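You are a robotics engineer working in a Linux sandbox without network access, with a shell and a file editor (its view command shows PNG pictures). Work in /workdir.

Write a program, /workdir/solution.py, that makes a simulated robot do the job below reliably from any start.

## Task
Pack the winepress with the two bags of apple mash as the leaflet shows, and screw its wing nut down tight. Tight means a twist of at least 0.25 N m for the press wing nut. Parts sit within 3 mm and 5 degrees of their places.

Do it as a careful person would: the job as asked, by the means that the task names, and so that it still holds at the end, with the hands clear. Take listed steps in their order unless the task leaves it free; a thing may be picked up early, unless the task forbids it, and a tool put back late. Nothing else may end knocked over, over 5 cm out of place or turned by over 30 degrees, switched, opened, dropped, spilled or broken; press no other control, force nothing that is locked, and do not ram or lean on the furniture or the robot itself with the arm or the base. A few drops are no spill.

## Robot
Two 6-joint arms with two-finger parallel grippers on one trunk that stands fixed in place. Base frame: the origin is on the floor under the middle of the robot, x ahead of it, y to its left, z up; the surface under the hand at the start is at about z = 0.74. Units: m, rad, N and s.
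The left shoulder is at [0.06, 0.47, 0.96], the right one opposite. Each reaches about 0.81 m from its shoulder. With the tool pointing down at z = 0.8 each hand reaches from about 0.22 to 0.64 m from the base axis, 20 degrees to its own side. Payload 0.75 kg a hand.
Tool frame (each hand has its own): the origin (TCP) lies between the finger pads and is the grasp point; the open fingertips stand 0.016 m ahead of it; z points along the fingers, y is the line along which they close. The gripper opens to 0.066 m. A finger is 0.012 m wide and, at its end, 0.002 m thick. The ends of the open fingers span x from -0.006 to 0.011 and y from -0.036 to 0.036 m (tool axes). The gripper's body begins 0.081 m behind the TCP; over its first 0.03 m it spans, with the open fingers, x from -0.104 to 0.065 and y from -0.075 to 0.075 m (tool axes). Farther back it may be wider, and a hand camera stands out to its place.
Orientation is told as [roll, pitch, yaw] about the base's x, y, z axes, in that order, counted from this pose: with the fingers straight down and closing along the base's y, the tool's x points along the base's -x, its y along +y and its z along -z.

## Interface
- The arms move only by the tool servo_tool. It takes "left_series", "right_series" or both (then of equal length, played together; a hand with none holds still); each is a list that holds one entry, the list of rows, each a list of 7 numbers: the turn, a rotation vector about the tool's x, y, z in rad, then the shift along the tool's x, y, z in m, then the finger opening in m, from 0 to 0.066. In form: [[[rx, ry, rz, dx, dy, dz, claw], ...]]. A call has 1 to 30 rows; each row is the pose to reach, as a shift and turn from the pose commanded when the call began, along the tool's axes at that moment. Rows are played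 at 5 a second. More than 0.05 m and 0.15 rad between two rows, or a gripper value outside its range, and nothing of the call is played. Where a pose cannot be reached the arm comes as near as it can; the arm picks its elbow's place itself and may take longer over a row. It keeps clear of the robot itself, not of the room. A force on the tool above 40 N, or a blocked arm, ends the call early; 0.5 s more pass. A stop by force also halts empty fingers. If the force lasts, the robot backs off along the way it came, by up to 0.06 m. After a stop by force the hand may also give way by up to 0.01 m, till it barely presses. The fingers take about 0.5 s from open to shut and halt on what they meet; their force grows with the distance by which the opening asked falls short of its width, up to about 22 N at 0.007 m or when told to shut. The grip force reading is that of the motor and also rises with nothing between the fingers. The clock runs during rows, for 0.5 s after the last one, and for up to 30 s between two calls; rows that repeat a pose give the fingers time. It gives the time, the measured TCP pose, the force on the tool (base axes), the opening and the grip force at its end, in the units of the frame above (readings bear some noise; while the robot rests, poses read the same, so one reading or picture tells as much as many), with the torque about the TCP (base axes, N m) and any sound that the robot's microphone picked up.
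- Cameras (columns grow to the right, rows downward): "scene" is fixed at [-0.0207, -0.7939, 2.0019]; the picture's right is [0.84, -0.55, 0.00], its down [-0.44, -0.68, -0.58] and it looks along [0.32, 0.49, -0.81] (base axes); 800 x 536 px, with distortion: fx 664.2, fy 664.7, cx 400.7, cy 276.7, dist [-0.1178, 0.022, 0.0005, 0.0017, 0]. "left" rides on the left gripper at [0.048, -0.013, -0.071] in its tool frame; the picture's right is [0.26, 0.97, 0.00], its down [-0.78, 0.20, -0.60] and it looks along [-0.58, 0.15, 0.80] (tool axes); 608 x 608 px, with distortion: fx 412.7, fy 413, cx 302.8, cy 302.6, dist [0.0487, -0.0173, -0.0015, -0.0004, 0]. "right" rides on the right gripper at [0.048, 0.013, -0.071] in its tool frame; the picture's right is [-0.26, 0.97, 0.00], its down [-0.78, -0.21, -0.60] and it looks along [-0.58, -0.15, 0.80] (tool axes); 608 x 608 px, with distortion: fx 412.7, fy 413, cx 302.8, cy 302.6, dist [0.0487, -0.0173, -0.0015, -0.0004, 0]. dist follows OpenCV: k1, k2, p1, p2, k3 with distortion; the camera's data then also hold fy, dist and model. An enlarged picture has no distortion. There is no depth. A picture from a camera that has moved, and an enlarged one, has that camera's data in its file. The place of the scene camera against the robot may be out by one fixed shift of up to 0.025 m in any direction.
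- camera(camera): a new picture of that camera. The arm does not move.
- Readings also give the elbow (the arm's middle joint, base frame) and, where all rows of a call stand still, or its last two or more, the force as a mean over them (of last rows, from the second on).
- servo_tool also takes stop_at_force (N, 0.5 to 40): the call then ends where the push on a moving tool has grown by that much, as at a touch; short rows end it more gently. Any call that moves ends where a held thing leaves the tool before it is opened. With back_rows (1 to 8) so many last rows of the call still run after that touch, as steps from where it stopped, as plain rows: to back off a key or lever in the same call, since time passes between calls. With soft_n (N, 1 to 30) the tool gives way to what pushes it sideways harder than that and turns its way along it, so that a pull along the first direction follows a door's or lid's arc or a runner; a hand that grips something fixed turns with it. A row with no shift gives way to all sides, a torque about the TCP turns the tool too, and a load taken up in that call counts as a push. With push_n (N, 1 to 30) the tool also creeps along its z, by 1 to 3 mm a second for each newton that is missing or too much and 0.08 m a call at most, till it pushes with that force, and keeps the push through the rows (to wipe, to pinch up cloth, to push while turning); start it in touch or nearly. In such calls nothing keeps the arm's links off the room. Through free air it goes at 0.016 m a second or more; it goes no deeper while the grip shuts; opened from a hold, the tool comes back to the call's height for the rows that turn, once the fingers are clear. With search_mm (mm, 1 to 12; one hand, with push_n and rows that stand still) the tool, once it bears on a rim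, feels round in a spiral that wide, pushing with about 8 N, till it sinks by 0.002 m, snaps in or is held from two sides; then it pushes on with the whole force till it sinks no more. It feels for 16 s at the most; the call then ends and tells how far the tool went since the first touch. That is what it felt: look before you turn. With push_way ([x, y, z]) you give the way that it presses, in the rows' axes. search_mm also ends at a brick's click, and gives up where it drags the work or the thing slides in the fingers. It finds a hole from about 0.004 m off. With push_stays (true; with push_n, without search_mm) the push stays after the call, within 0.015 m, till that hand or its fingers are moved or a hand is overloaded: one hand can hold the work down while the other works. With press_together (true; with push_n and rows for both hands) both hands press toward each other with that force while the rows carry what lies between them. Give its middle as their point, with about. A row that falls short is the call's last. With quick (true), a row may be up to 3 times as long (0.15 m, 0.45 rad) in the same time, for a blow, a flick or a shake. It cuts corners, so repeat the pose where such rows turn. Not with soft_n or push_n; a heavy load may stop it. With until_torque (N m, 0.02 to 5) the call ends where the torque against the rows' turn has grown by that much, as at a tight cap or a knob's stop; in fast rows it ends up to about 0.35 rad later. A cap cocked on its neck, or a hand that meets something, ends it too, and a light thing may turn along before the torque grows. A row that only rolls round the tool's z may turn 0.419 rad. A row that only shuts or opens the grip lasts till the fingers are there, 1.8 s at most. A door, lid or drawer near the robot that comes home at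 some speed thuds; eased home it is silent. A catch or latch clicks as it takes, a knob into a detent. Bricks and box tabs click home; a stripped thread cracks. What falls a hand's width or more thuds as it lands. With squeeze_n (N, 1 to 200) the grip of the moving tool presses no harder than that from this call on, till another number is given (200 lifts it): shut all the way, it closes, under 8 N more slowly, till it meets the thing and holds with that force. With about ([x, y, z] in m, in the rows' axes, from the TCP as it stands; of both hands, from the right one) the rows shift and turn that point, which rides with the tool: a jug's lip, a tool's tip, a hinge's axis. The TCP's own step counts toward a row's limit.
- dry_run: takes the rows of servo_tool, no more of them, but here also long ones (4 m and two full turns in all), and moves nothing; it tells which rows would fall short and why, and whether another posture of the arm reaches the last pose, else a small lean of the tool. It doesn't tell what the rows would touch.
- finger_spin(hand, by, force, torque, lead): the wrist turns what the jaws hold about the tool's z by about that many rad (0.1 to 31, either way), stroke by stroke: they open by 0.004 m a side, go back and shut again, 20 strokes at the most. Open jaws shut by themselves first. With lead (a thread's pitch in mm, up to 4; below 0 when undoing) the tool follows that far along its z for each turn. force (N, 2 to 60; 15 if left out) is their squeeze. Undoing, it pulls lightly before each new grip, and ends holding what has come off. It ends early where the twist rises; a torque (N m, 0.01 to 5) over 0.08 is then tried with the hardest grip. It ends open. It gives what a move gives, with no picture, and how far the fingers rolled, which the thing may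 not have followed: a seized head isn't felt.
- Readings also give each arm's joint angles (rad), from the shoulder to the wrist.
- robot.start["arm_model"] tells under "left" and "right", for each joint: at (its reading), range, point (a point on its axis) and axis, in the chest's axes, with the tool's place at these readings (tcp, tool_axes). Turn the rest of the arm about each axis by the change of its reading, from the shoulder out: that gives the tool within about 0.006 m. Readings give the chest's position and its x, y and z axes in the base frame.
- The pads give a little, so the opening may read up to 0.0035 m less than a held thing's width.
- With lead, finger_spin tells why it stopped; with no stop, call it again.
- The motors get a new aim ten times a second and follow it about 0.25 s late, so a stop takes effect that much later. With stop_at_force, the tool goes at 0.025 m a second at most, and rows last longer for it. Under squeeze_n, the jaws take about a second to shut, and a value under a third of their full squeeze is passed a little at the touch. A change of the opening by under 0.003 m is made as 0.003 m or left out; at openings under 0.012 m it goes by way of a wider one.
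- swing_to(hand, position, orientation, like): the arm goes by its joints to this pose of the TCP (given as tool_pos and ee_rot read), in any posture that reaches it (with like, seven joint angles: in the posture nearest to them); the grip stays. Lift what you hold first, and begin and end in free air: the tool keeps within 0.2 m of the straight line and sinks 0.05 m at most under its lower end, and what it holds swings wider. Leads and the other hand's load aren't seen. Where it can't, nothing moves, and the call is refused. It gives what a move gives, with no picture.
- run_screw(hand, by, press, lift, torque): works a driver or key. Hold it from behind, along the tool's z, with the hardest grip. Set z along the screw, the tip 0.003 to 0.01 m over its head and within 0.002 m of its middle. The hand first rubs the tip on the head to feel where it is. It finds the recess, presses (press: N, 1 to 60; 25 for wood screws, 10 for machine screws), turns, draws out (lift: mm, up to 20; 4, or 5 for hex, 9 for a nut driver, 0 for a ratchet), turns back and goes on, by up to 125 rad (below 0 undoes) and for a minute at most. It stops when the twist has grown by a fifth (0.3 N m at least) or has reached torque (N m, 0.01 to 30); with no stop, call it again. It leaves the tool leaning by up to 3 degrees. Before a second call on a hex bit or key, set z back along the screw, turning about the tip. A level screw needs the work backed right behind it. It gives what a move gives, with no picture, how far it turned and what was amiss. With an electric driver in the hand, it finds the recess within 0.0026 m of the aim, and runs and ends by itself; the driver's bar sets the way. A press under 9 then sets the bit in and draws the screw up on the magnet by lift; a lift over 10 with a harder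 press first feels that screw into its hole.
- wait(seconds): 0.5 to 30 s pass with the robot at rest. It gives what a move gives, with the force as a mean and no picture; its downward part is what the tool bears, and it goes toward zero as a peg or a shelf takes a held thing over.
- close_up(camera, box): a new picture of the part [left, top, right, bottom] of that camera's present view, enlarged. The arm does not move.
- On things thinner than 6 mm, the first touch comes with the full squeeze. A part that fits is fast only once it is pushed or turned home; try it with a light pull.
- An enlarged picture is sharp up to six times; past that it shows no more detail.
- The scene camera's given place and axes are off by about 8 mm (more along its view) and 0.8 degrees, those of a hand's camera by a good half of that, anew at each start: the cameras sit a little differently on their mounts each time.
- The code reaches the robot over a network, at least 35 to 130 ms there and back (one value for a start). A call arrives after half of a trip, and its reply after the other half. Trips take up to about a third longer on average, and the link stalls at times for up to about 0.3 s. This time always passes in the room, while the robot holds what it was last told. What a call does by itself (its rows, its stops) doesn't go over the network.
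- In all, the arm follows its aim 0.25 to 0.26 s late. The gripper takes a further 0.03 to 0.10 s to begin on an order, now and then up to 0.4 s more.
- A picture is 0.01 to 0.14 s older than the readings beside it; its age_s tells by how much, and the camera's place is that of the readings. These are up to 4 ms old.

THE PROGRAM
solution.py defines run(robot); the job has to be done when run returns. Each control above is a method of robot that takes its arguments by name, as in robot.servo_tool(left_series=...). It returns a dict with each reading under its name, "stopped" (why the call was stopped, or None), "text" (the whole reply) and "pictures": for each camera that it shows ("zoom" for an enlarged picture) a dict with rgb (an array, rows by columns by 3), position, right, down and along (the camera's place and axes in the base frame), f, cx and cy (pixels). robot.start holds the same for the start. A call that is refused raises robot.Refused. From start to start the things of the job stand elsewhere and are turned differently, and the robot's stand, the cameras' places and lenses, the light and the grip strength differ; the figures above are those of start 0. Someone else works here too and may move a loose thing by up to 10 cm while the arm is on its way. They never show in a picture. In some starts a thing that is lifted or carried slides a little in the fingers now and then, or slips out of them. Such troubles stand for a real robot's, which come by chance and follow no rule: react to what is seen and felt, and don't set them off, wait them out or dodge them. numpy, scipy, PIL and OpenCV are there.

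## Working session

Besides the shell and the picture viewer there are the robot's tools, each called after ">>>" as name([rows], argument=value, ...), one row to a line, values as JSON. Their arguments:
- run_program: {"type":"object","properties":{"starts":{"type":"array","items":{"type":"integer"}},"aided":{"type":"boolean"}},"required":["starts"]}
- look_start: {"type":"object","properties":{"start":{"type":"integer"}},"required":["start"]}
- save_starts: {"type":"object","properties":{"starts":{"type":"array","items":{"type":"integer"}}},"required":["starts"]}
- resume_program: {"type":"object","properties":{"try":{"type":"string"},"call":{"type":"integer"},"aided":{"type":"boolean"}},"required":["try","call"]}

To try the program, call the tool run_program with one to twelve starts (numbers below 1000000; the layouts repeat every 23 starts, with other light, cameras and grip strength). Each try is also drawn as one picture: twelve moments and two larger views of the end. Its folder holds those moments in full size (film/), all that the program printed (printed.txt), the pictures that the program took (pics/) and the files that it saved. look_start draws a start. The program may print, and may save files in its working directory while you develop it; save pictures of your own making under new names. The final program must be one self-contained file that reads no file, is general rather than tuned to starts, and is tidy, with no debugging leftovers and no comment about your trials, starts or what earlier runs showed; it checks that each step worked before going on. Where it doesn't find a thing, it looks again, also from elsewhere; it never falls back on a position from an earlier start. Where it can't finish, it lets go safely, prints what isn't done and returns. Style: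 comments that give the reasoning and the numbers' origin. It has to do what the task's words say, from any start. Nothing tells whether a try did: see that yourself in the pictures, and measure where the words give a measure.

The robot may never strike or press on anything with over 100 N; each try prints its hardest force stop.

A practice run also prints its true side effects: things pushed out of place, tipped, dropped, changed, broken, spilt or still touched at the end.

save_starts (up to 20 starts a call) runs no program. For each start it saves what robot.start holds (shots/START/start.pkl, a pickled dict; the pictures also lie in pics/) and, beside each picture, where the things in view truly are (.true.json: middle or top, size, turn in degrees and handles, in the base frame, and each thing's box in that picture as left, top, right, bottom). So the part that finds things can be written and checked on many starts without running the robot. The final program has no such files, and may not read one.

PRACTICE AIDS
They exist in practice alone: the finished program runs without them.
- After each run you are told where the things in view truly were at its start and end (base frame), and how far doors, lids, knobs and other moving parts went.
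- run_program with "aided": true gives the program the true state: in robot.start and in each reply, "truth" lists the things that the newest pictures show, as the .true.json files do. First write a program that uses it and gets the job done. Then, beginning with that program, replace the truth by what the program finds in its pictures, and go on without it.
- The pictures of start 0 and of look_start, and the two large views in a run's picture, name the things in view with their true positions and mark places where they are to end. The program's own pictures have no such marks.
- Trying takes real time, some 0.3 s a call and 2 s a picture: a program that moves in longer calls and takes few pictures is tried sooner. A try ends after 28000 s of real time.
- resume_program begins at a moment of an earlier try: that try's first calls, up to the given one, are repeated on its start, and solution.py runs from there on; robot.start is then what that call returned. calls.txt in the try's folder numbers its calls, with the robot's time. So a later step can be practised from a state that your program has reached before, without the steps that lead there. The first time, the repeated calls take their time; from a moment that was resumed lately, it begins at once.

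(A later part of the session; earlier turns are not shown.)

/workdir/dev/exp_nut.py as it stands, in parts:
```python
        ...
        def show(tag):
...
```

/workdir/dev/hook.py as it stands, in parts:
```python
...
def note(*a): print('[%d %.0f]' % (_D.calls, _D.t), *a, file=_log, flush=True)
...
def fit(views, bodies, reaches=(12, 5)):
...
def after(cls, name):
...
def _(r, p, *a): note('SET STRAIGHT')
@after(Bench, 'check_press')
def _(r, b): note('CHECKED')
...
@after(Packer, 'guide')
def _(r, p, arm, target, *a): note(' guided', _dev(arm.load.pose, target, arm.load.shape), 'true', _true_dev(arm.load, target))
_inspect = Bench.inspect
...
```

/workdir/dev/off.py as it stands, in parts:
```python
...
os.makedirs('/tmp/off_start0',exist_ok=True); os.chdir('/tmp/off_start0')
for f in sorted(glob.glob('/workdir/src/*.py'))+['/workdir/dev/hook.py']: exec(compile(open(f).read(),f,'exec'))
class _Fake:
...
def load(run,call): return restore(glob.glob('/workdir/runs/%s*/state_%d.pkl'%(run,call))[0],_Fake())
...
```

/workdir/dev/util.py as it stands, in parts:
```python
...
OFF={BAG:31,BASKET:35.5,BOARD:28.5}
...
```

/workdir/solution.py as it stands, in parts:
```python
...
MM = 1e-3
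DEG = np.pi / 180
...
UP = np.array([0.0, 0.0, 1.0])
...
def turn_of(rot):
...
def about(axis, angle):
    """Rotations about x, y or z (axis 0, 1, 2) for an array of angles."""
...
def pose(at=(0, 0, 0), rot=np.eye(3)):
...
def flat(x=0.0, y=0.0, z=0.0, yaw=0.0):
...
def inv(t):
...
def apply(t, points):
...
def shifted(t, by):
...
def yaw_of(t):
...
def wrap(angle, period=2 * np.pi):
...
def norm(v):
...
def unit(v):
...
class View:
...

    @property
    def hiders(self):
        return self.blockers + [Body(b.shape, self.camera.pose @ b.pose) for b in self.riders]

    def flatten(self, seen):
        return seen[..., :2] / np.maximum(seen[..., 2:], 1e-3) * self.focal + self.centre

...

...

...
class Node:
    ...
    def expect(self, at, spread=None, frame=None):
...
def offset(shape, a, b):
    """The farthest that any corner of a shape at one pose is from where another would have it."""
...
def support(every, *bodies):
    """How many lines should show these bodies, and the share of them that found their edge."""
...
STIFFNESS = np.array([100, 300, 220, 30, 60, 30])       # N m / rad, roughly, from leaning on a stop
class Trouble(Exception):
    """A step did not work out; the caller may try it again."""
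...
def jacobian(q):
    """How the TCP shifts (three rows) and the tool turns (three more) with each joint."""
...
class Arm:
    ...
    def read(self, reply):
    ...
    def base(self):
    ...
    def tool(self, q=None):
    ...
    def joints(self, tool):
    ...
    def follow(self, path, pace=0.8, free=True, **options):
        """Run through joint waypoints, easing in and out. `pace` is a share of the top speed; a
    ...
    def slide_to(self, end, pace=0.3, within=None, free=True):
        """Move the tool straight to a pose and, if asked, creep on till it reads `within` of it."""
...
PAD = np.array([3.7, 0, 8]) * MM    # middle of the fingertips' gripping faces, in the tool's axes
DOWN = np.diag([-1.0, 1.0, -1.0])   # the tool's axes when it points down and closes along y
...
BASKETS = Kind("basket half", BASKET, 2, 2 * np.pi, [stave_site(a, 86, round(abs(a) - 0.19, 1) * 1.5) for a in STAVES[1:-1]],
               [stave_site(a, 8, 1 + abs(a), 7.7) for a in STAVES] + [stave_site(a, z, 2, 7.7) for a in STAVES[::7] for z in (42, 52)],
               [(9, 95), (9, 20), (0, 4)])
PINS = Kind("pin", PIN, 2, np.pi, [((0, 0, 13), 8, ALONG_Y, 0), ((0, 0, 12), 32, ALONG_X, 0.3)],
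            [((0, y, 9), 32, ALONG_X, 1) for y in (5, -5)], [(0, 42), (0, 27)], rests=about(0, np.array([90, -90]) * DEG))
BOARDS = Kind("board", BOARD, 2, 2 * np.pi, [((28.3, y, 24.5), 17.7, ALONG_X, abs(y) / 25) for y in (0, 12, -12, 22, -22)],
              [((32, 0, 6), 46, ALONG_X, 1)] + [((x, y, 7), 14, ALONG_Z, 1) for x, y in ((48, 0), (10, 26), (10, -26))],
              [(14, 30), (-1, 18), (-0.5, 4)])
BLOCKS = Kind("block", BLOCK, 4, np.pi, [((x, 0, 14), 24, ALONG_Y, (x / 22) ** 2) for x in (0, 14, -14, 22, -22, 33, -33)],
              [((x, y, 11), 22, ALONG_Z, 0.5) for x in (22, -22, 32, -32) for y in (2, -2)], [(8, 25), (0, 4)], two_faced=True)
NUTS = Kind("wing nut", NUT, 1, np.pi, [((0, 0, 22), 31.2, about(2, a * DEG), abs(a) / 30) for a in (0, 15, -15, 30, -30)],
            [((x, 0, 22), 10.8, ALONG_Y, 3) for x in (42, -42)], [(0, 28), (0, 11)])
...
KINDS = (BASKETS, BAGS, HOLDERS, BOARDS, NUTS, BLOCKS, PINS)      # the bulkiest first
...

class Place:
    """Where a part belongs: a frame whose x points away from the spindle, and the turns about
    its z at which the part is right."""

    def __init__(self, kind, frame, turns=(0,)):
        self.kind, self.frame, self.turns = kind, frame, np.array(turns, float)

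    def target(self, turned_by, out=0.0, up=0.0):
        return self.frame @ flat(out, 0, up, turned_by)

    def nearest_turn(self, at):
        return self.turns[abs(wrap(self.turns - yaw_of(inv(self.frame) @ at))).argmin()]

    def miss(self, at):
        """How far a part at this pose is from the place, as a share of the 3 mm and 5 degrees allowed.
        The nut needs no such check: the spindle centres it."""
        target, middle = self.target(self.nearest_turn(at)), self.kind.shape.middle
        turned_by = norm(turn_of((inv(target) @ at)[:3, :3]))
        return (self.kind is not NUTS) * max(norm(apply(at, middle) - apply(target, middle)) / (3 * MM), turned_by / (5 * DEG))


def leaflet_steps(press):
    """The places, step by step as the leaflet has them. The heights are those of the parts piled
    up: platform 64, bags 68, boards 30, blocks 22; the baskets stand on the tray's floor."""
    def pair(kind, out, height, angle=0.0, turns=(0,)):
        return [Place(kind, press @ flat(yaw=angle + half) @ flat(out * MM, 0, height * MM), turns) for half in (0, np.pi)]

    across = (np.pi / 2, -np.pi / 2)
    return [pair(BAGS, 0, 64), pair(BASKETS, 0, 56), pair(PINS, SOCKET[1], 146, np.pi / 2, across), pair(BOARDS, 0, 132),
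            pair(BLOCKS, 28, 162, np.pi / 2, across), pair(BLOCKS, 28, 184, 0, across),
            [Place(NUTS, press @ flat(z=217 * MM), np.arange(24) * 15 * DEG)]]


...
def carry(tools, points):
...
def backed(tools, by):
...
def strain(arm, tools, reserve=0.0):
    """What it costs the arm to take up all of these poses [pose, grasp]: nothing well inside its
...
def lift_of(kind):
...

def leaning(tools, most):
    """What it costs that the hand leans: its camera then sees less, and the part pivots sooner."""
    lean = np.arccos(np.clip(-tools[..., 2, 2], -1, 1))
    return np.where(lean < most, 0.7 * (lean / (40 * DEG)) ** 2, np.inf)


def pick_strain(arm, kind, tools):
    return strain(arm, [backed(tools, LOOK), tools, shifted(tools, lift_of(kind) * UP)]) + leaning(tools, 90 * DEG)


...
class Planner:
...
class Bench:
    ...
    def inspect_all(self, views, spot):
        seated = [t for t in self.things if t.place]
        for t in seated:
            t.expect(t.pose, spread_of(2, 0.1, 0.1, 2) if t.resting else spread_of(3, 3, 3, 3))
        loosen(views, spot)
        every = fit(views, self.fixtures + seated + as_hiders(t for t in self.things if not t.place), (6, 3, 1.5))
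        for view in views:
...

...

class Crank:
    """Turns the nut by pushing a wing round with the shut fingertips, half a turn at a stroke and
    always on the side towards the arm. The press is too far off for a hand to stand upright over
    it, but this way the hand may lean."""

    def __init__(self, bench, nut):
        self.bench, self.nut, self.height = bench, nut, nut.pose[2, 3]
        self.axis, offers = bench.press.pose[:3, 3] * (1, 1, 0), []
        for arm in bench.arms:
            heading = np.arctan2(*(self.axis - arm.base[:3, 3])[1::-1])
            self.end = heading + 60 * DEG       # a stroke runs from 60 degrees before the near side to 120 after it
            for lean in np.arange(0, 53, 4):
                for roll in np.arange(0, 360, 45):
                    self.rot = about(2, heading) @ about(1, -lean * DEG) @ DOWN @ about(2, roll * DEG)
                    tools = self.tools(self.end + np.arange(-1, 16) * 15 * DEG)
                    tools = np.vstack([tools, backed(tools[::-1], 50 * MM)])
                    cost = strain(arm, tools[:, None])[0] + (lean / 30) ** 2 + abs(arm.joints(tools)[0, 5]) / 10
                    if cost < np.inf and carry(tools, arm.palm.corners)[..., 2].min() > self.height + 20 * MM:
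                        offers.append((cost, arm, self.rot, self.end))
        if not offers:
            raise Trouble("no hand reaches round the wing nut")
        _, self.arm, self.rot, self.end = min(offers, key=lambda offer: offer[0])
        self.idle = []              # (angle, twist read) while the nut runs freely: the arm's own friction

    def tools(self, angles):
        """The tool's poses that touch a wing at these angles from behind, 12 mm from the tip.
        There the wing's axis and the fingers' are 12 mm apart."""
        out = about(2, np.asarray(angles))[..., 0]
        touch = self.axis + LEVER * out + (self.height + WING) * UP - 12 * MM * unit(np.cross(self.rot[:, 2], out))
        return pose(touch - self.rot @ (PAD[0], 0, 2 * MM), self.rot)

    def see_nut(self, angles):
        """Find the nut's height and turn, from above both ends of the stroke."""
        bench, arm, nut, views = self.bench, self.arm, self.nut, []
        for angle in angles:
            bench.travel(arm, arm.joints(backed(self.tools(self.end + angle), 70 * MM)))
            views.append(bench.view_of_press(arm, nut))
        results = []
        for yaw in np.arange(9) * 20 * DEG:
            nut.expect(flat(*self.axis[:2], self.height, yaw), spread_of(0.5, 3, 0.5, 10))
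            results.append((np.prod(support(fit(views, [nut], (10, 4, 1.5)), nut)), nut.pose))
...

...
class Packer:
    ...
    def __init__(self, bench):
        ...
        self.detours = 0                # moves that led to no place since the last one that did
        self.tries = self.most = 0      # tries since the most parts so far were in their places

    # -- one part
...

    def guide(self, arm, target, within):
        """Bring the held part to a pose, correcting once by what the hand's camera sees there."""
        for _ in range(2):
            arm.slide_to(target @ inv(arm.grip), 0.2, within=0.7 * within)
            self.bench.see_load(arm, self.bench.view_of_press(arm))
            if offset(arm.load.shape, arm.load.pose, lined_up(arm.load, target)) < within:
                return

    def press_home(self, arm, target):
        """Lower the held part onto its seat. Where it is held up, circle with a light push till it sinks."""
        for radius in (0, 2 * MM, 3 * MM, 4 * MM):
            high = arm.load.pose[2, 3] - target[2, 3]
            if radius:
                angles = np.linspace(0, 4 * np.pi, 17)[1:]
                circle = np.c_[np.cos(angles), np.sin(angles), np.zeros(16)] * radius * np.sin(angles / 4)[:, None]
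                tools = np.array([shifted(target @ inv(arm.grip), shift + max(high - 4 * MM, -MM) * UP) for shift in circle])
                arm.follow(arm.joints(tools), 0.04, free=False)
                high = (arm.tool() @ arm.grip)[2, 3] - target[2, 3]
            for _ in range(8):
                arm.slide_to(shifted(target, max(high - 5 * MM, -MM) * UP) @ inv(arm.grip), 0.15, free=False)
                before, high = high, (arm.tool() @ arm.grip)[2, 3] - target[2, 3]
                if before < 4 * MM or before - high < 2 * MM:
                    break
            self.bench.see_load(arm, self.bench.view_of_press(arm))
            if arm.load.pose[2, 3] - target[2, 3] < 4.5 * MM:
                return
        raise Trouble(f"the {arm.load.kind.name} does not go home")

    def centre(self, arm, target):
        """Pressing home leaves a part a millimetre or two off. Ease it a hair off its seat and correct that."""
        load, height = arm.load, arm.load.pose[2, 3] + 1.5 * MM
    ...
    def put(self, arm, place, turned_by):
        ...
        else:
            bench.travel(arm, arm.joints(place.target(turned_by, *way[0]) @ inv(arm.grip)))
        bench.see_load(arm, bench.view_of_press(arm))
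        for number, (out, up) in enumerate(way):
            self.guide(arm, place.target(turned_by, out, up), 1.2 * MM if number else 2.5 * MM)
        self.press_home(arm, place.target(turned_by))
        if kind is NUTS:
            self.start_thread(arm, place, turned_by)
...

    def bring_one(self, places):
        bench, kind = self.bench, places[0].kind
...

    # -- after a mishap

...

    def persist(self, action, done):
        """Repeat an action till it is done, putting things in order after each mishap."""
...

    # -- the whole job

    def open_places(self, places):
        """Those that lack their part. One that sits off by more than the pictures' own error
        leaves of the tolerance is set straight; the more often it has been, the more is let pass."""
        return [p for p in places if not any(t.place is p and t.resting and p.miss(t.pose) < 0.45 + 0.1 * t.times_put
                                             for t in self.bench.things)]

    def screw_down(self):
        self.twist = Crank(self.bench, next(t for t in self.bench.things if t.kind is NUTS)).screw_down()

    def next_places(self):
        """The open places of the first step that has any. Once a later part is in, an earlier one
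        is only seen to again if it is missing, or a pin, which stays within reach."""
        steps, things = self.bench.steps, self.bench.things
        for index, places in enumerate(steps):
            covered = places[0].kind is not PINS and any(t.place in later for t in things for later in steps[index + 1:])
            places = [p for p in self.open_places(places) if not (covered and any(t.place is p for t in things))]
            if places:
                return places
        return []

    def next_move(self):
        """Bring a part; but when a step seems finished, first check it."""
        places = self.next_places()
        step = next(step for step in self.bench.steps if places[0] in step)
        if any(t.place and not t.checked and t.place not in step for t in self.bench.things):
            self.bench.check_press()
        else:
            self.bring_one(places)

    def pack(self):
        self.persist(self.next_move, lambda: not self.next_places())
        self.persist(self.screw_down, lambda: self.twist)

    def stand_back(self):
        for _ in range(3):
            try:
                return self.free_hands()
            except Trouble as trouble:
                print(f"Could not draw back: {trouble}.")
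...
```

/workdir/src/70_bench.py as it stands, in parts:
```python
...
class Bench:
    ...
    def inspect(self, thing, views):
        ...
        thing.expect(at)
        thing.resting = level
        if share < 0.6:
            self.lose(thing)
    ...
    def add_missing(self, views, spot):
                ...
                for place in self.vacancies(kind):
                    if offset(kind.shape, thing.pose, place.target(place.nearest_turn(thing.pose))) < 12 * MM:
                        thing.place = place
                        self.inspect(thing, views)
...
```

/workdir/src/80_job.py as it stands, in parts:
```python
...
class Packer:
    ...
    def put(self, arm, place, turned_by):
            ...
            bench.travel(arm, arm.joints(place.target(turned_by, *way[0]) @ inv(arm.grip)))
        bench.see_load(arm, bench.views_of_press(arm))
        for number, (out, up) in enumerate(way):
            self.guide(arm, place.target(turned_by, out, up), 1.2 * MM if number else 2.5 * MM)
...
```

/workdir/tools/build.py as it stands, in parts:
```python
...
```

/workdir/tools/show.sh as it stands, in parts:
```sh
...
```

```bash
cd /workdir && python3 - <<'EOF'
import sys; sys.path.insert(0,'/workdir/tools'); from ed import *
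# ---- places
cut('55','class Place:','def leaflet_steps','''class Place:
    """Where a part belongs: a frame whose x points away from the spindle, and the turns about its z
    at which the part is right. It is put in `lead` farther along y, where a later step drags it back."""

    def __init__(self, kind, frame, turns=(0,), lead=0.0):
        self.kind, self.frame, self.turns, self.lead = kind, frame, np.array(turns, float), lead

    def target(self, turned_by, out=0.0, up=0.0):
        return self.frame @ flat(out, self.lead, up, turned_by)

    def nearest_turn(self, at):
        return self.turns[abs(wrap(self.turns - yaw_of(inv(self.frame) @ at))).argmin()]

    def miss(self, at, fresh=False):
        """How far a part at this pose is from the place, as a share of the 3 mm and 5 degrees allowed. A `fresh`
        one is judged by where it was aimed, and a fresh basket half by 2.5 degrees, lest the pins miss its
        sockets. The nut needs no such check: the spindle centres it."""
        target, middle = self.target(self.nearest_turn(at)), self.kind.shape.middle
        shift = apply(at, middle) - apply(target, middle) + (not fresh) * self.lead * self.frame[:3, 1]
        turned_by = norm(turn_of((inv(target) @ at)[:3, :3])) * (2 if fresh and self.kind is BASKETS else 1)
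        return (self.kind is not NUTS) * max(norm(shift) / (3 * MM), turned_by / (5 * DEG))


''')
sub('55','''    up: platform 64, bags 68, boards 30, blocks 22; the baskets stand on the tray's floor."""
    def pair(kind, out, height, angle=0.0, turns=(0,)):
        return [Place(kind, press @ flat(yaw=angle + half) @ flat(out * MM, 0, height * MM), turns) for half in (0, np.pi)]
''','''    up: platform 64, bags 68, boards 30, blocks 22; the baskets stand on the tray's floor. As the nut
    comes tight, its flange drags the upper blocks a millimetre or two clockwise."""
    def pair(kind, out, height, angle=0.0, turns=(0,), lead=0.0):
        return [Place(kind, press @ flat(yaw=angle + half) @ flat(out * MM, 0, height * MM), turns, lead) for half in (0, np.pi)]
''')
sub('55','pair(BLOCKS, 28, 184, 0, across),','pair(BLOCKS, 28, 184, 0, across, 1.2 * MM),')
sub('55','for x in (0, 14, -14, 22, -22, 33, -33)]','for x in (0, 14, -14, 22, -22, 31, -31, 38, -38)]')
# ---- grasps whose camera looks level
cut('65','def leaning(','def pick_strain','''def leaning(tools, most):
    """What it costs that the hand leans: the part pivots sooner, and a camera that gets down to the
    level of the fingertips sees little. It stands 30 degrees off the fingers, towards the tool's x."""
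    lean, sight = (np.arccos(np.clip(-tools[..., 2, :3] @ way, -1, 1)) for way in (UP, (-0.5, 0, 0.87)))
    return np.where(lean < most, 0.7 * (lean / (40 * DEG)) ** 2 + (np.maximum(sight - 55 * DEG, 0) / (18 * DEG)) ** 2, np.inf)


''')
# ---- the nut is left to the crank
sub('70','''        seated = [t for t in self.things if t.place]
        for t in seated:
            t.expect(t.pose, spread_of(2, 0.1, 0.1, 2) if t.resting else spread_of(3, 3, 3, 3))
        loosen(views, spot)
        every = fit(views, self.fixtures + seated + as_hiders(t for t in self.things if not t.place), (6, 3, 1.5))''',
'''        seated = [t for t in self.things if t.place and t.kind is not NUTS]
        for t in seated:
            t.expect(t.pose, spread_of(2, 0.1, 0.1, 2) if t.resting else spread_of(3, 3, 3, 3))
        loosen(views, spot)
        every = fit(views, self.fixtures + seated + as_hiders(t for t in self.things if t not in seated), (6, 3, 1.5))''')
# ---- crank both ways
cut('75','class Crank:',None,'''class Crank:
    """Turns the nut by pushing a wing round with the shut fingertips, half a turn at a stroke and
    always on the side towards the arm. The press is too far off for a hand to stand upright over
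    it, but this way the hand may lean. `way` is 1 to screw down and -1 to undo; angles count from
    the far side of the spindle and fall as the finger goes on."""

    def __init__(self, bench, nut, way):
        self.bench, self.nut, self.way, self.height = bench, nut, way, nut.pose[2, 3]
        self.axis, offers = bench.press.pose[:3, 3] * (1, 1, 0), []
        for arm in bench.arms:
            self.heading = np.arctan2(*(self.axis - arm.base[:3, 3])[1::-1])
            for lean in np.arange(0, 53, 4):
                for roll in np.arange(0, 360, 45):
                    self.rot = about(2, self.heading) @ about(1, -lean * DEG) @ DOWN @ about(2, roll * DEG)
                    tools = self.tools(STROKE_END + np.arange(-1, 16) * 15 * DEG)
                    tools = np.vstack([tools, backed(tools[::-1], 50 * MM)])
                    cost = strain(arm, tools[:, None])[0] + (lean / 30) ** 2 + abs(arm.joints(tools)[0, 5]) / 10
                    if cost < np.inf and carry(tools, arm.palm.corners)[..., 2].min() > self.height + 20 * MM:
                        offers.append((cost, arm, self.rot, self.heading))
        if not offers:
            raise Trouble("no hand reaches round the wing nut")
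        _, self.arm, self.rot, self.heading = min(offers, key=lambda offer: offer[0])
        self.idle = []              # (angle, twist read) while the nut runs freely: the arm's own friction

    def wing(self, angles):
        """The direction of a wing at these angles, and the way back along its path."""
        axes = about(2, self.heading + self.way * np.asarray(angles))
        return axes[..., 0], self.way * axes[..., 1]

    def tools(self, angles):
        """The tool's poses that touch a wing at these angles from behind, 12 mm from the tip.
        There the wing's axis and the fingers' are 12 mm apart."""
        out = self.wing(angles)[0]
        touch = self.axis + LEVER * out + (self.height + WING) * UP - self.way * 12 * MM * unit(np.cross(self.rot[:, 2], out))
        return pose(touch - self.rot @ (PAD[0], 0, 2 * MM), self.rot)

    def see_nut(self, angles):
        """Find the nut's height and turn, from above both ends of the stroke."""
        bench, arm, nut, views = self.bench, self.arm, self.nut, []
        for angle in angles:
            bench.travel(arm, arm.joints(backed(self.tools(STROKE_END + angle), 70 * MM)))
            views += bench.views_of_press(arm, nut)
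        results = []
        for yaw in np.arange(9) * 20 * DEG:
            nut.expect(flat(*self.axis[:2], self.height, yaw), spread_of(0.5, 3, 0.5, 10))
            results.append((np.prod(support(fit(views, [nut], (10, 4, 1.5)), nut)), nut.pose))
        nut.expect(max(results, key=lambda result: result[0])[1])
        self.height = nut.pose[2, 3]
        if support(fit(views, [nut], (1.5,)), nut)[1] < 0.55:
            bench.lose(nut)
            raise Trouble("the wing nut is not seen on the spindle")

    def begin(self):
        self.bench.park(self.bench.other(self.arm))
        self.arm.opening = 0
        self.see_nut((0, np.pi))
        self.engage()

    def finish(self):
        self.disengage()
        self.see_nut((np.pi, 0))

    def engage(self):
        """Come down well behind the wing that is next."""
        arm, wing = self.arm, self.way * (yaw_of(self.nut.pose) - self.heading)
        self.angle = STROKE_END + (wing - STROKE_END - 10 * DEG) % np.pi + 45 * DEG
        arm.slide_to(backed(self.tools(self.angle), 50 * MM), 0.5)
        arm.slide_to(self.tools(self.angle), 0.25, free=False)
        self.advance(30 * DEG)

    def disengage(self):
        self.arm.slide_to(self.tools(self.angle + 25 * DEG), 0.15, free=False)
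        self.arm.slide_to(backed(self.arm.tool(self.arm.goal), 50 * MM), 0.4)

    def advance(self, by, force=0.0, **options):
        """Move the finger on from where it is, with `force` on top. Returns how far it went."""
        arm, before = self.arm, self.angle
        path = arm.joints(self.tools(np.linspace(before, before - by, int(by / (8 * DEG)) + 2)[1:]))
        arm.follow(path - force * jacobian(path[-1]).T @ self.wing(before - by)[1] / STIFFNESS, 0.2, free=False, **options)
        angles = before + np.arange(-by / DEG - 20, 20, 0.25) * DEG
        self.angle = angles[norm((self.tools(angles) - arm.tool())[:, :3, 3]).argmin()]
        return before - self.angle

    def push(self, by, force=0.0, **options):
        """Push the wing on, beginning a new stroke if need be. Returns how far it went, and the twist read."""
        if self.angle < STROKE_END + 5 * DEG:
            self.disengage()
            self.engage()
        went = self.advance(min(by, self.angle - STROKE_END + 5 * DEG), force, **options)
        self.height = max(self.height - self.way * PITCH * went / (2 * np.pi), SEAT)
        self.nut.expect(flat(*self.axis[:2], self.height, self.heading + self.way * self.angle))
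        return went, LEVER * self.arm.force @ self.wing(self.angle)[1]

    def edge_on(self):
        """Go on in steps so short that the arm can't strip the thread, pushing harder by degrees
        where the nut holds back. Yields how far each went, and the twist less the arm's friction."""
        force = 0.0
        for _ in range(240):
            went, twist = self.push(6 * DEG, force)
            nearby = [idle for angle, idle in self.idle if abs(angle - self.angle) < 25 * DEG]
            yield went, twist - np.clip(np.median(nearby or [0.2]), 0.1, 0.3)
            force = force + 1.5 if went < 3.5 * DEG else max(force - 1.5 * (went > 6 * DEG), 0)
            if force > 30:
                raise Trouble("the finger is stuck at the wing nut")
        raise Trouble("the wing nut does not come tight")

    def screw_down(self):
        self.begin()
        # Till the last turn the steps are long, with a stop in case the pile is higher than it should be.
        while self.height > SEAT + 1.2 * PITCH:
            _, twist = self.push(40 * DEG, stop_at_force=15)
            self.idle.append((self.angle, twist))
        twist = next(twist for went, twist in self.edge_on() if twist > TIGHT and went < 6 * DEG)
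        self.finish()
        if self.height > SEAT + 3 * MM:
            raise Trouble("the wing nut is held up above the blocks")
        return twist

    def undo(self, height):
        self.begin()
        loose = self.height + PITCH / 6
        next(step for step in self.edge_on() if self.height > loose)
        while self.height < height:
            self.push(40 * DEG, stop_at_force=15)
        self.finish()
''')
sub('75','''TIGHT =''','''STROKE_END = 60 * DEG               # a stroke runs from 60 degrees before the near side to 120 after it
TIGHT =''')
# ---- the job
cut('80','    def guide(self','    def press_home','''    def guide(self, arm, target, within):
        """Bring the held part to a pose, correcting by what the cameras see there. Returns False
        if it has shifted in the fingers, as it does when it catches on something."""
        grip = arm.grip
        for _ in range(3):
            arm.slide_to(target @ inv(arm.grip), 0.2, within=0.7 * within)
            self.bench.see_load(arm, self.bench.views_of_press(arm))
            if offset(arm.load.shape, grip, arm.grip) > 4 * MM:
                return False
            if offset(arm.load.shape, arm.load.pose, lined_up(arm.load, target)) < within:
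                break
        return True

    def entry(self, place, target):
        """Pins and boards have to find their way into the basket halves as these really stand."""
        middle = apply(target, place.kind.shape.middle)
        drifts = [apply(t.pose @ inv(t.place.frame), middle) - middle for t in self.bench.things if t.place and t.kind is BASKETS]
        return shifted(target, np.mean(drifts, 0) * (1, 1, 0)) if drifts and place.kind in (PINS, BOARDS) else target

    def lead_in(self, arm, place, turned_by, way):
        """Follow the way into a place, going back one stage whenever the part catches."""
        stage = 0
        for _ in range(len(way) + 6):
            smooth = self.guide(arm, self.entry(place, place.target(turned_by, *way[stage])), 1.0 * MM if stage else 2.5 * MM)
            stage = stage + 1 if smooth else max(stage - 1, 0)
            if stage == len(way):
                return
        raise Trouble(f"the {place.kind.name} keeps catching on its way in")

''')
cut('80','        bench.see_load(arm, bench.views_of_press(arm))\n        for number','        if kind is NUTS:','''        bench.watch(arm, np.array([place.target(turned_by, out, up) for out, up in (*way, (0, 0))]))
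        bench.see_load(arm, bench.views_of_press(arm))
        self.lead_in(arm, place, turned_by, way)
        self.press_home(arm, self.entry(place, place.target(turned_by)))
''')
sub('80','''            bench.travel(arm, arm.joints(place.target(turned_by, *way[0]) @ inv(arm.grip)))
''','''            bench.travel(arm, arm.joints(place.target(turned_by, *way[0]) @ inv(arm.grip)))
        arm.load.expect(arm.tool() @ arm.grip)
''')
sub('80','''        bench.see_load(arm, bench.views_of_press(arm))
        self.centre(arm, place.target(place.nearest_turn''','''        bench.watch(arm, thing.pose[None])
        bench.see_load(arm, bench.views_of_press(arm))
        self.centre(arm, place.target(place.nearest_turn''')
cut('80','    def bring_one(','    # -- after a mishap','''    def choose(self, things, places, patient):
        self.planner = Planner(self.bench, things, places)
        offer = self.planner.pick(patient)
        if offer is None:
            raise Trouble(f"no grasp reaches a {places[0].kind.name}")
        return offer

    def bring_one(self, places):
        kind = places[0].kind
        things = [t for t in self.bench.things if t.kind is kind and t.place in (None, *places)]
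        if not things:
            raise Trouble(f"no {kind.name} is in sight")
        arm, k, thing = self.choose(things, places, patient=self.detours > 0)
        if thing.slides_home:
            self.set_straight(arm, k, thing)
        else:
            self.take(arm, k, thing)
            self.deliver(arm)

    def take_off(self, thing):
        """Take a part out of the press again, the way it went in, and set it down."""
        place, turned_by = thing.place, thing.place.nearest_turn(thing.pose)
        if thing.kind is NUTS:
            self.undo(thing, place.frame[2, 3] + PITCH)
        arm, k, _ = self.choose([thing], [place], patient=True)
        self.take(arm, k, thing)
        for out, up in (stage for stage in thing.kind.way[::-1] if stage[1] >= lift_of(thing.kind)):
            arm.slide_to(shifted(arm.tool(arm.goal), (place.target(turned_by, out, up) - thing.pose)[:3, 3]), 0.2)
            thing.expect(arm.tool(arm.goal) @ arm.grip)
        self.unload(arm)

''')
cut('80','    def persist(','    def stand_back','''    # -- the whole job

    def above(self, place):
        """The parts that later steps have put in, the last step's first."""
        index = next(index for index, step in enumerate(self.bench.steps) if place in step)
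        return [t for step in self.bench.steps[:index:-1] for t in self.bench.things if t.place in step]

    def sits_well(self, thing):
        """A fresh part is held to about half the tolerance, since later steps may nudge it; one that has
        others on it, to what the pictures' own error leaves. The more often it was put, the more is let pass."""
        if any(t.kind is not PINS for t in self.above(thing.place)):
            return thing.place.miss(thing.pose) < 0.75 + 0.05 * thing.times_put
        return thing.resting and thing.place.miss(thing.pose, fresh=True) < 0.45 + 0.1 * thing.times_put

    def open_places(self):
        """Those of the first step that has any."""
        steps = ([p for p in step if not any(t.place is p and self.sits_well(t) for t in self.bench.things)] for step in self.bench.steps)
        return next(filter(None, steps), [])

    def undo(self, nut, height):
        self.twist = None
        Crank(self.bench, nut, -1).undo(height)

    def screw_down(self):
        for thing in self.bench.things:
            thing.checked = False
        self.twist = Crank(self.bench, next(t for t in self.bench.things if t.kind is NUTS), 1).screw_down()

    def see_to(self, places):
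        """Pins are always within reach. They leave a basket half play enough to slide it, as a slackened
        nut does the upper blocks. Anything else that lies on a faulty part has to come off first."""
        kind, above = places[0].kind, self.above(places[0])
        slight = all(any(t.place is p and t.slides_home and t.times_put < 5 for t in self.bench.things) for p in places)
        if not above or kind is PINS or slight and kind is BASKETS and above[0].kind is PINS:
            self.bring_one(places)
        elif not slight or [t.kind for t in above] != [NUTS]:
            self.take_off(above[0])
        elif above[0].pose[2, 3] < SEAT + 3 * MM:
            self.undo(above[0], SEAT + 5 * MM)
        else:
            self.bring_one(places)

    def next_move(self):
        """Do what comes next, but first find what is lost and check each step that seems finished.
        Returns whether there was anything left to do."""
        bench = self.bench
        if bench.mishaps or any(map(bench.missing, KINDS)) or not bench.undisturbed():
            bench.survey()
        places = self.open_places()
        step = next((step for step in bench.steps if places and places[0] in step), [])
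        if any(t.place and not t.checked and t.place not in step and t.kind is not NUTS for t in bench.things):
            bench.check_press()
        elif places:
            self.see_to(places)
        elif self.twist:
            return False
        else:
            self.screw_down()
        return True

    def pack(self):
        """Make move after move, putting things in order after each mishap, for as long as there is hope."""
        shaken, most, moves = False, 0, 0
        while moves < 45:
            placed = sum(thing.place is not None for thing in self.bench.things)
            moves, most = (0, placed) if placed > most else (moves + 1, most)
            try:
                if shaken:
                    self.recover()
                elif not self.next_move():
                    return
                shaken = False
            except Trouble as trouble:
                print(f"Trying again: {trouble}.")
                shaken = True
        raise Trouble("it did not work out after many tries")

''')
sub('80','''        self.tries = self.most = 0      # tries since the most parts so far were in their places
''','')
sub('55','''    @property
    def upright(self):''','''    @property
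    def slides_home(self):
        return self.place is not None and self.resting and self.place.miss(self.pose) < 2

    @property
    def upright(self):''')
sub('dev/hook.py',"@after(Bench, 'check_press')","@after(Packer, 'take_off')\ndef _(r, p, t): note('TOOK OFF', t.kind.name)\n@after(Bench, 'watch')\ndef _(r, b, arm, targets):\n    o = b.other(arm); d = (o.tool() @ o.mount)[:3, 3] - apply(targets[-1], arm.load.shape.middle); note('  watch', o.watching, (d / MM).round())\n@after(Bench, 'check_press')")
sub('dev/hook.py',"def _(r, p, arm, target, *a): note(' guided',","def _(r, p, arm, target, *a): note(' guided' if r else ' CAUGHT',")
sub('tools/show.sh','PICK|','PICK|TOOK|CAUGHT|')
EOF
python3 tools/build.py dev/hook.py && python3 -c "
import ast;ast.parse(open('/workdir/solution.py').read())" && cat dev/plan_dry.py | head -40
```

```text
exec(open('/workdir/dev/off.py').read()); os.chdir('/workdir'); note=lambda *a:None
import multiprocessing as mp
class R: pass
apply_m=lambda T,m:T[:,:3,:3]@m+T[:,:3,3]
KK={k.shape:k for k in KINDS+(PINS,)}
LEAF={2:(711,-18,-7),3:(737,-153,5),4:(698,-110,-3),5:(723,65,5),6:(805,-77,1),7:(692,-151,-4),8:(733,-127,-3),9:(759,-36,8),10:(722,-88,8),11:(699,-46,5),13:(747,-84,0),14:(704,-162,-10),15:(723,-85,10),16:(771,32,-7),17:(765,-86,8),18:(680,-50,-5)}
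def bench_of(s):
    st,T=start_of(s); r=R(); r.start=st; r.Refused=Exception; b=Bench(r); px,py=_PP[s]
    for a in b.arms: a.q=a.goal=a.parked
    b.area=np.array([px-.225,px+.525,py-.675,py+.675]); b.press=Body(PRESS,flat(px,py,TABLE)); L=LEAF.get(s,(px*1e3+260,py*1e3,0)); b.fixtures=[b.press,Body(LEAFLET,flat(L[0]*MM,L[1]*MM,TABLE,L[2]*DEG))]
    b.things=[Thing(KK[k],P) for k,P in (true_pose(t) for t in T if t['name'] in KIND)]
    b.detours=0; return b
def bring(b,op,out,tilts):
    kind=op[0].kind; pl=Planner(b,[t for t in b.things if t.kind is kind and not t.place],op); o=pl.pick(b.detours>0)
    if o is None: raise Trouble('no grasp')
    arm,k,thing=o
    def grab(arm,k):
        arm.opening=kind.widths[k]+ROOMY; n1=len(b.room(arm,alone=False).route(arm.joints(backed(thing.pose@kind.grasps[k],LOOK))))
        arm.load=thing; arm.grip=inv(kind.grasps[k]); arm.width=kind.widths[k]; g=thing.pose@kind.grasps[k]
        out.append('%s %s%.0f%s'%(kind.name[:3],arm.name[0],np.arccos(-g[2,2])/DEG,'' if kind.true[k] else 'R')); return n1
    def go(arm,entry):
        t1=time.time(); legs=b.room(arm,alone=False).route(arm.joints(entry@inv(arm.grip))); T=arm.tool(between([arm.goal,*legs],.03))@arm.grip
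        tilts.append((np.arccos(T[:,2,2].min().clip(-1,1))/DEG,(T[:,2,3].max()-max(T[0,2,3],T[-1,2,3]))/MM,np.average(T[1:,2,3]-TABLE,weights=norm(np.diff(T[:,:3,3],axis=0)))/MM,(apply_m(T,arm.load.shape.middle)[:,0].min()-b.area[0])/MM,len(legs),10*(time.time()-t1))); arm.q=arm.goal=legs[-1]
    grab(arm,k); arm.q=arm.goal=arm.joints(shifted(thing.pose,lift_of(kind)*UP)@kind.grasps[k])
    for _ in range(4):
        o=pl.place(arm)
        if o: go(arm,o[0].target(o[1],*kind.way[0])); thing.pose=o[0].target(o[1]); thing.place=o[0]; b.detours=0; break
        b.detours+=1; P=next((P for P in (pl.stopover(arm,r) for r in kind.rests) if P is not None),None)
        if P is not None: go(arm,shifted(P,LIFT*UP)); thing.pose=P; out[-1]+=' FERRY'; break
        m=pl.meeting(arm)
        if m is None: raise Trouble('no meeting')
        go(arm,m[0]); thing.pose=m[0]; out[-1]+=' HAND z%.2f'%(m[0][2,3]-TABLE); taker=b.other(arm); grab(taker,m[1]); taker.q=taker.goal=taker.joints(m[0]@kind.grasps[m[1]])
        arm.goal=arm.q=arm.joints(backed(arm.tool(),LOOK)); arm.load=None; b.room(arm,alone=False).route(arm.parked); arm.q=arm.goal=arm.parked; arm=taker
    arm.load=None; arm.q=arm.goal=arm.parked
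def dry(s):
    b=bench_of(s); out=[]; t0=time.time(); tilts=[]
    try:
      for places in leaflet_steps(b.press.pose):
        for it in range(8):
            op=[p for p in places if not any(t.place is p for t in b.things)]
```

```bash
cd /workdir && python3 - <<'EOF'
import sys; sys.path.insert(0,'/workdir/tools'); from ed import *
sub('70','''                    if offset(kind.shape, thing.pose, place.target(place.nearest_turn(thing.pose))) < 12 * MM:
''','''                    if offset(kind.shape, thing.pose, place.target(place.nearest_turn(thing.pose))) < (18 if kind is NUTS else 12) * MM:
''')
sub('70','''        thing.resting = level
''','''        thing.resting = level or thing.kind is NUTS and at[2, 3] < seated[2, 3]      # it may be some way down its thread
''')
EOF
python3 tools/build.py dev/hook.py; (time timeout 560 python3 dev/plan_dry.py 0 2 3 5 7 10 12 15) 2>&1 | cut -c1-260
```

```text
multiprocessing.pool.RemoteTraceback: 
"""
Traceback (most recent call last):
  File "/workdir/dev/plan_dry.py", line 42, in dry
    c=Crank(b,[t for t in b.things if t.kind is NUTS][0]); out.append('crank %s%.0f'%(c.arm.name[0],np.arccos(-c.rot[2,2])/DEG))
TypeError: Crank.__init__() missing 1 required positional argument: 'way'
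"""

The above exception was the direct cause of the following exception:

Traceback (most recent call last):
  File "/workdir/dev/plan_dry.py", line 46, in <module>
    with mp.Pool(2) as pool: Rs=pool.map(dry,list(map(int,sys.argv[1:])) or range(20),1)
                                ~~~~~~~~^^^^^^^^^^^^^^^^^^^^^^^^^^^^^^^^^^^^^^^^^^^^^^^^
TypeError: Crank.__init__() missing 1 required positional argument: 'way'

real	3m16.812s
user	6m7.812s
sys	0m6.891s
```

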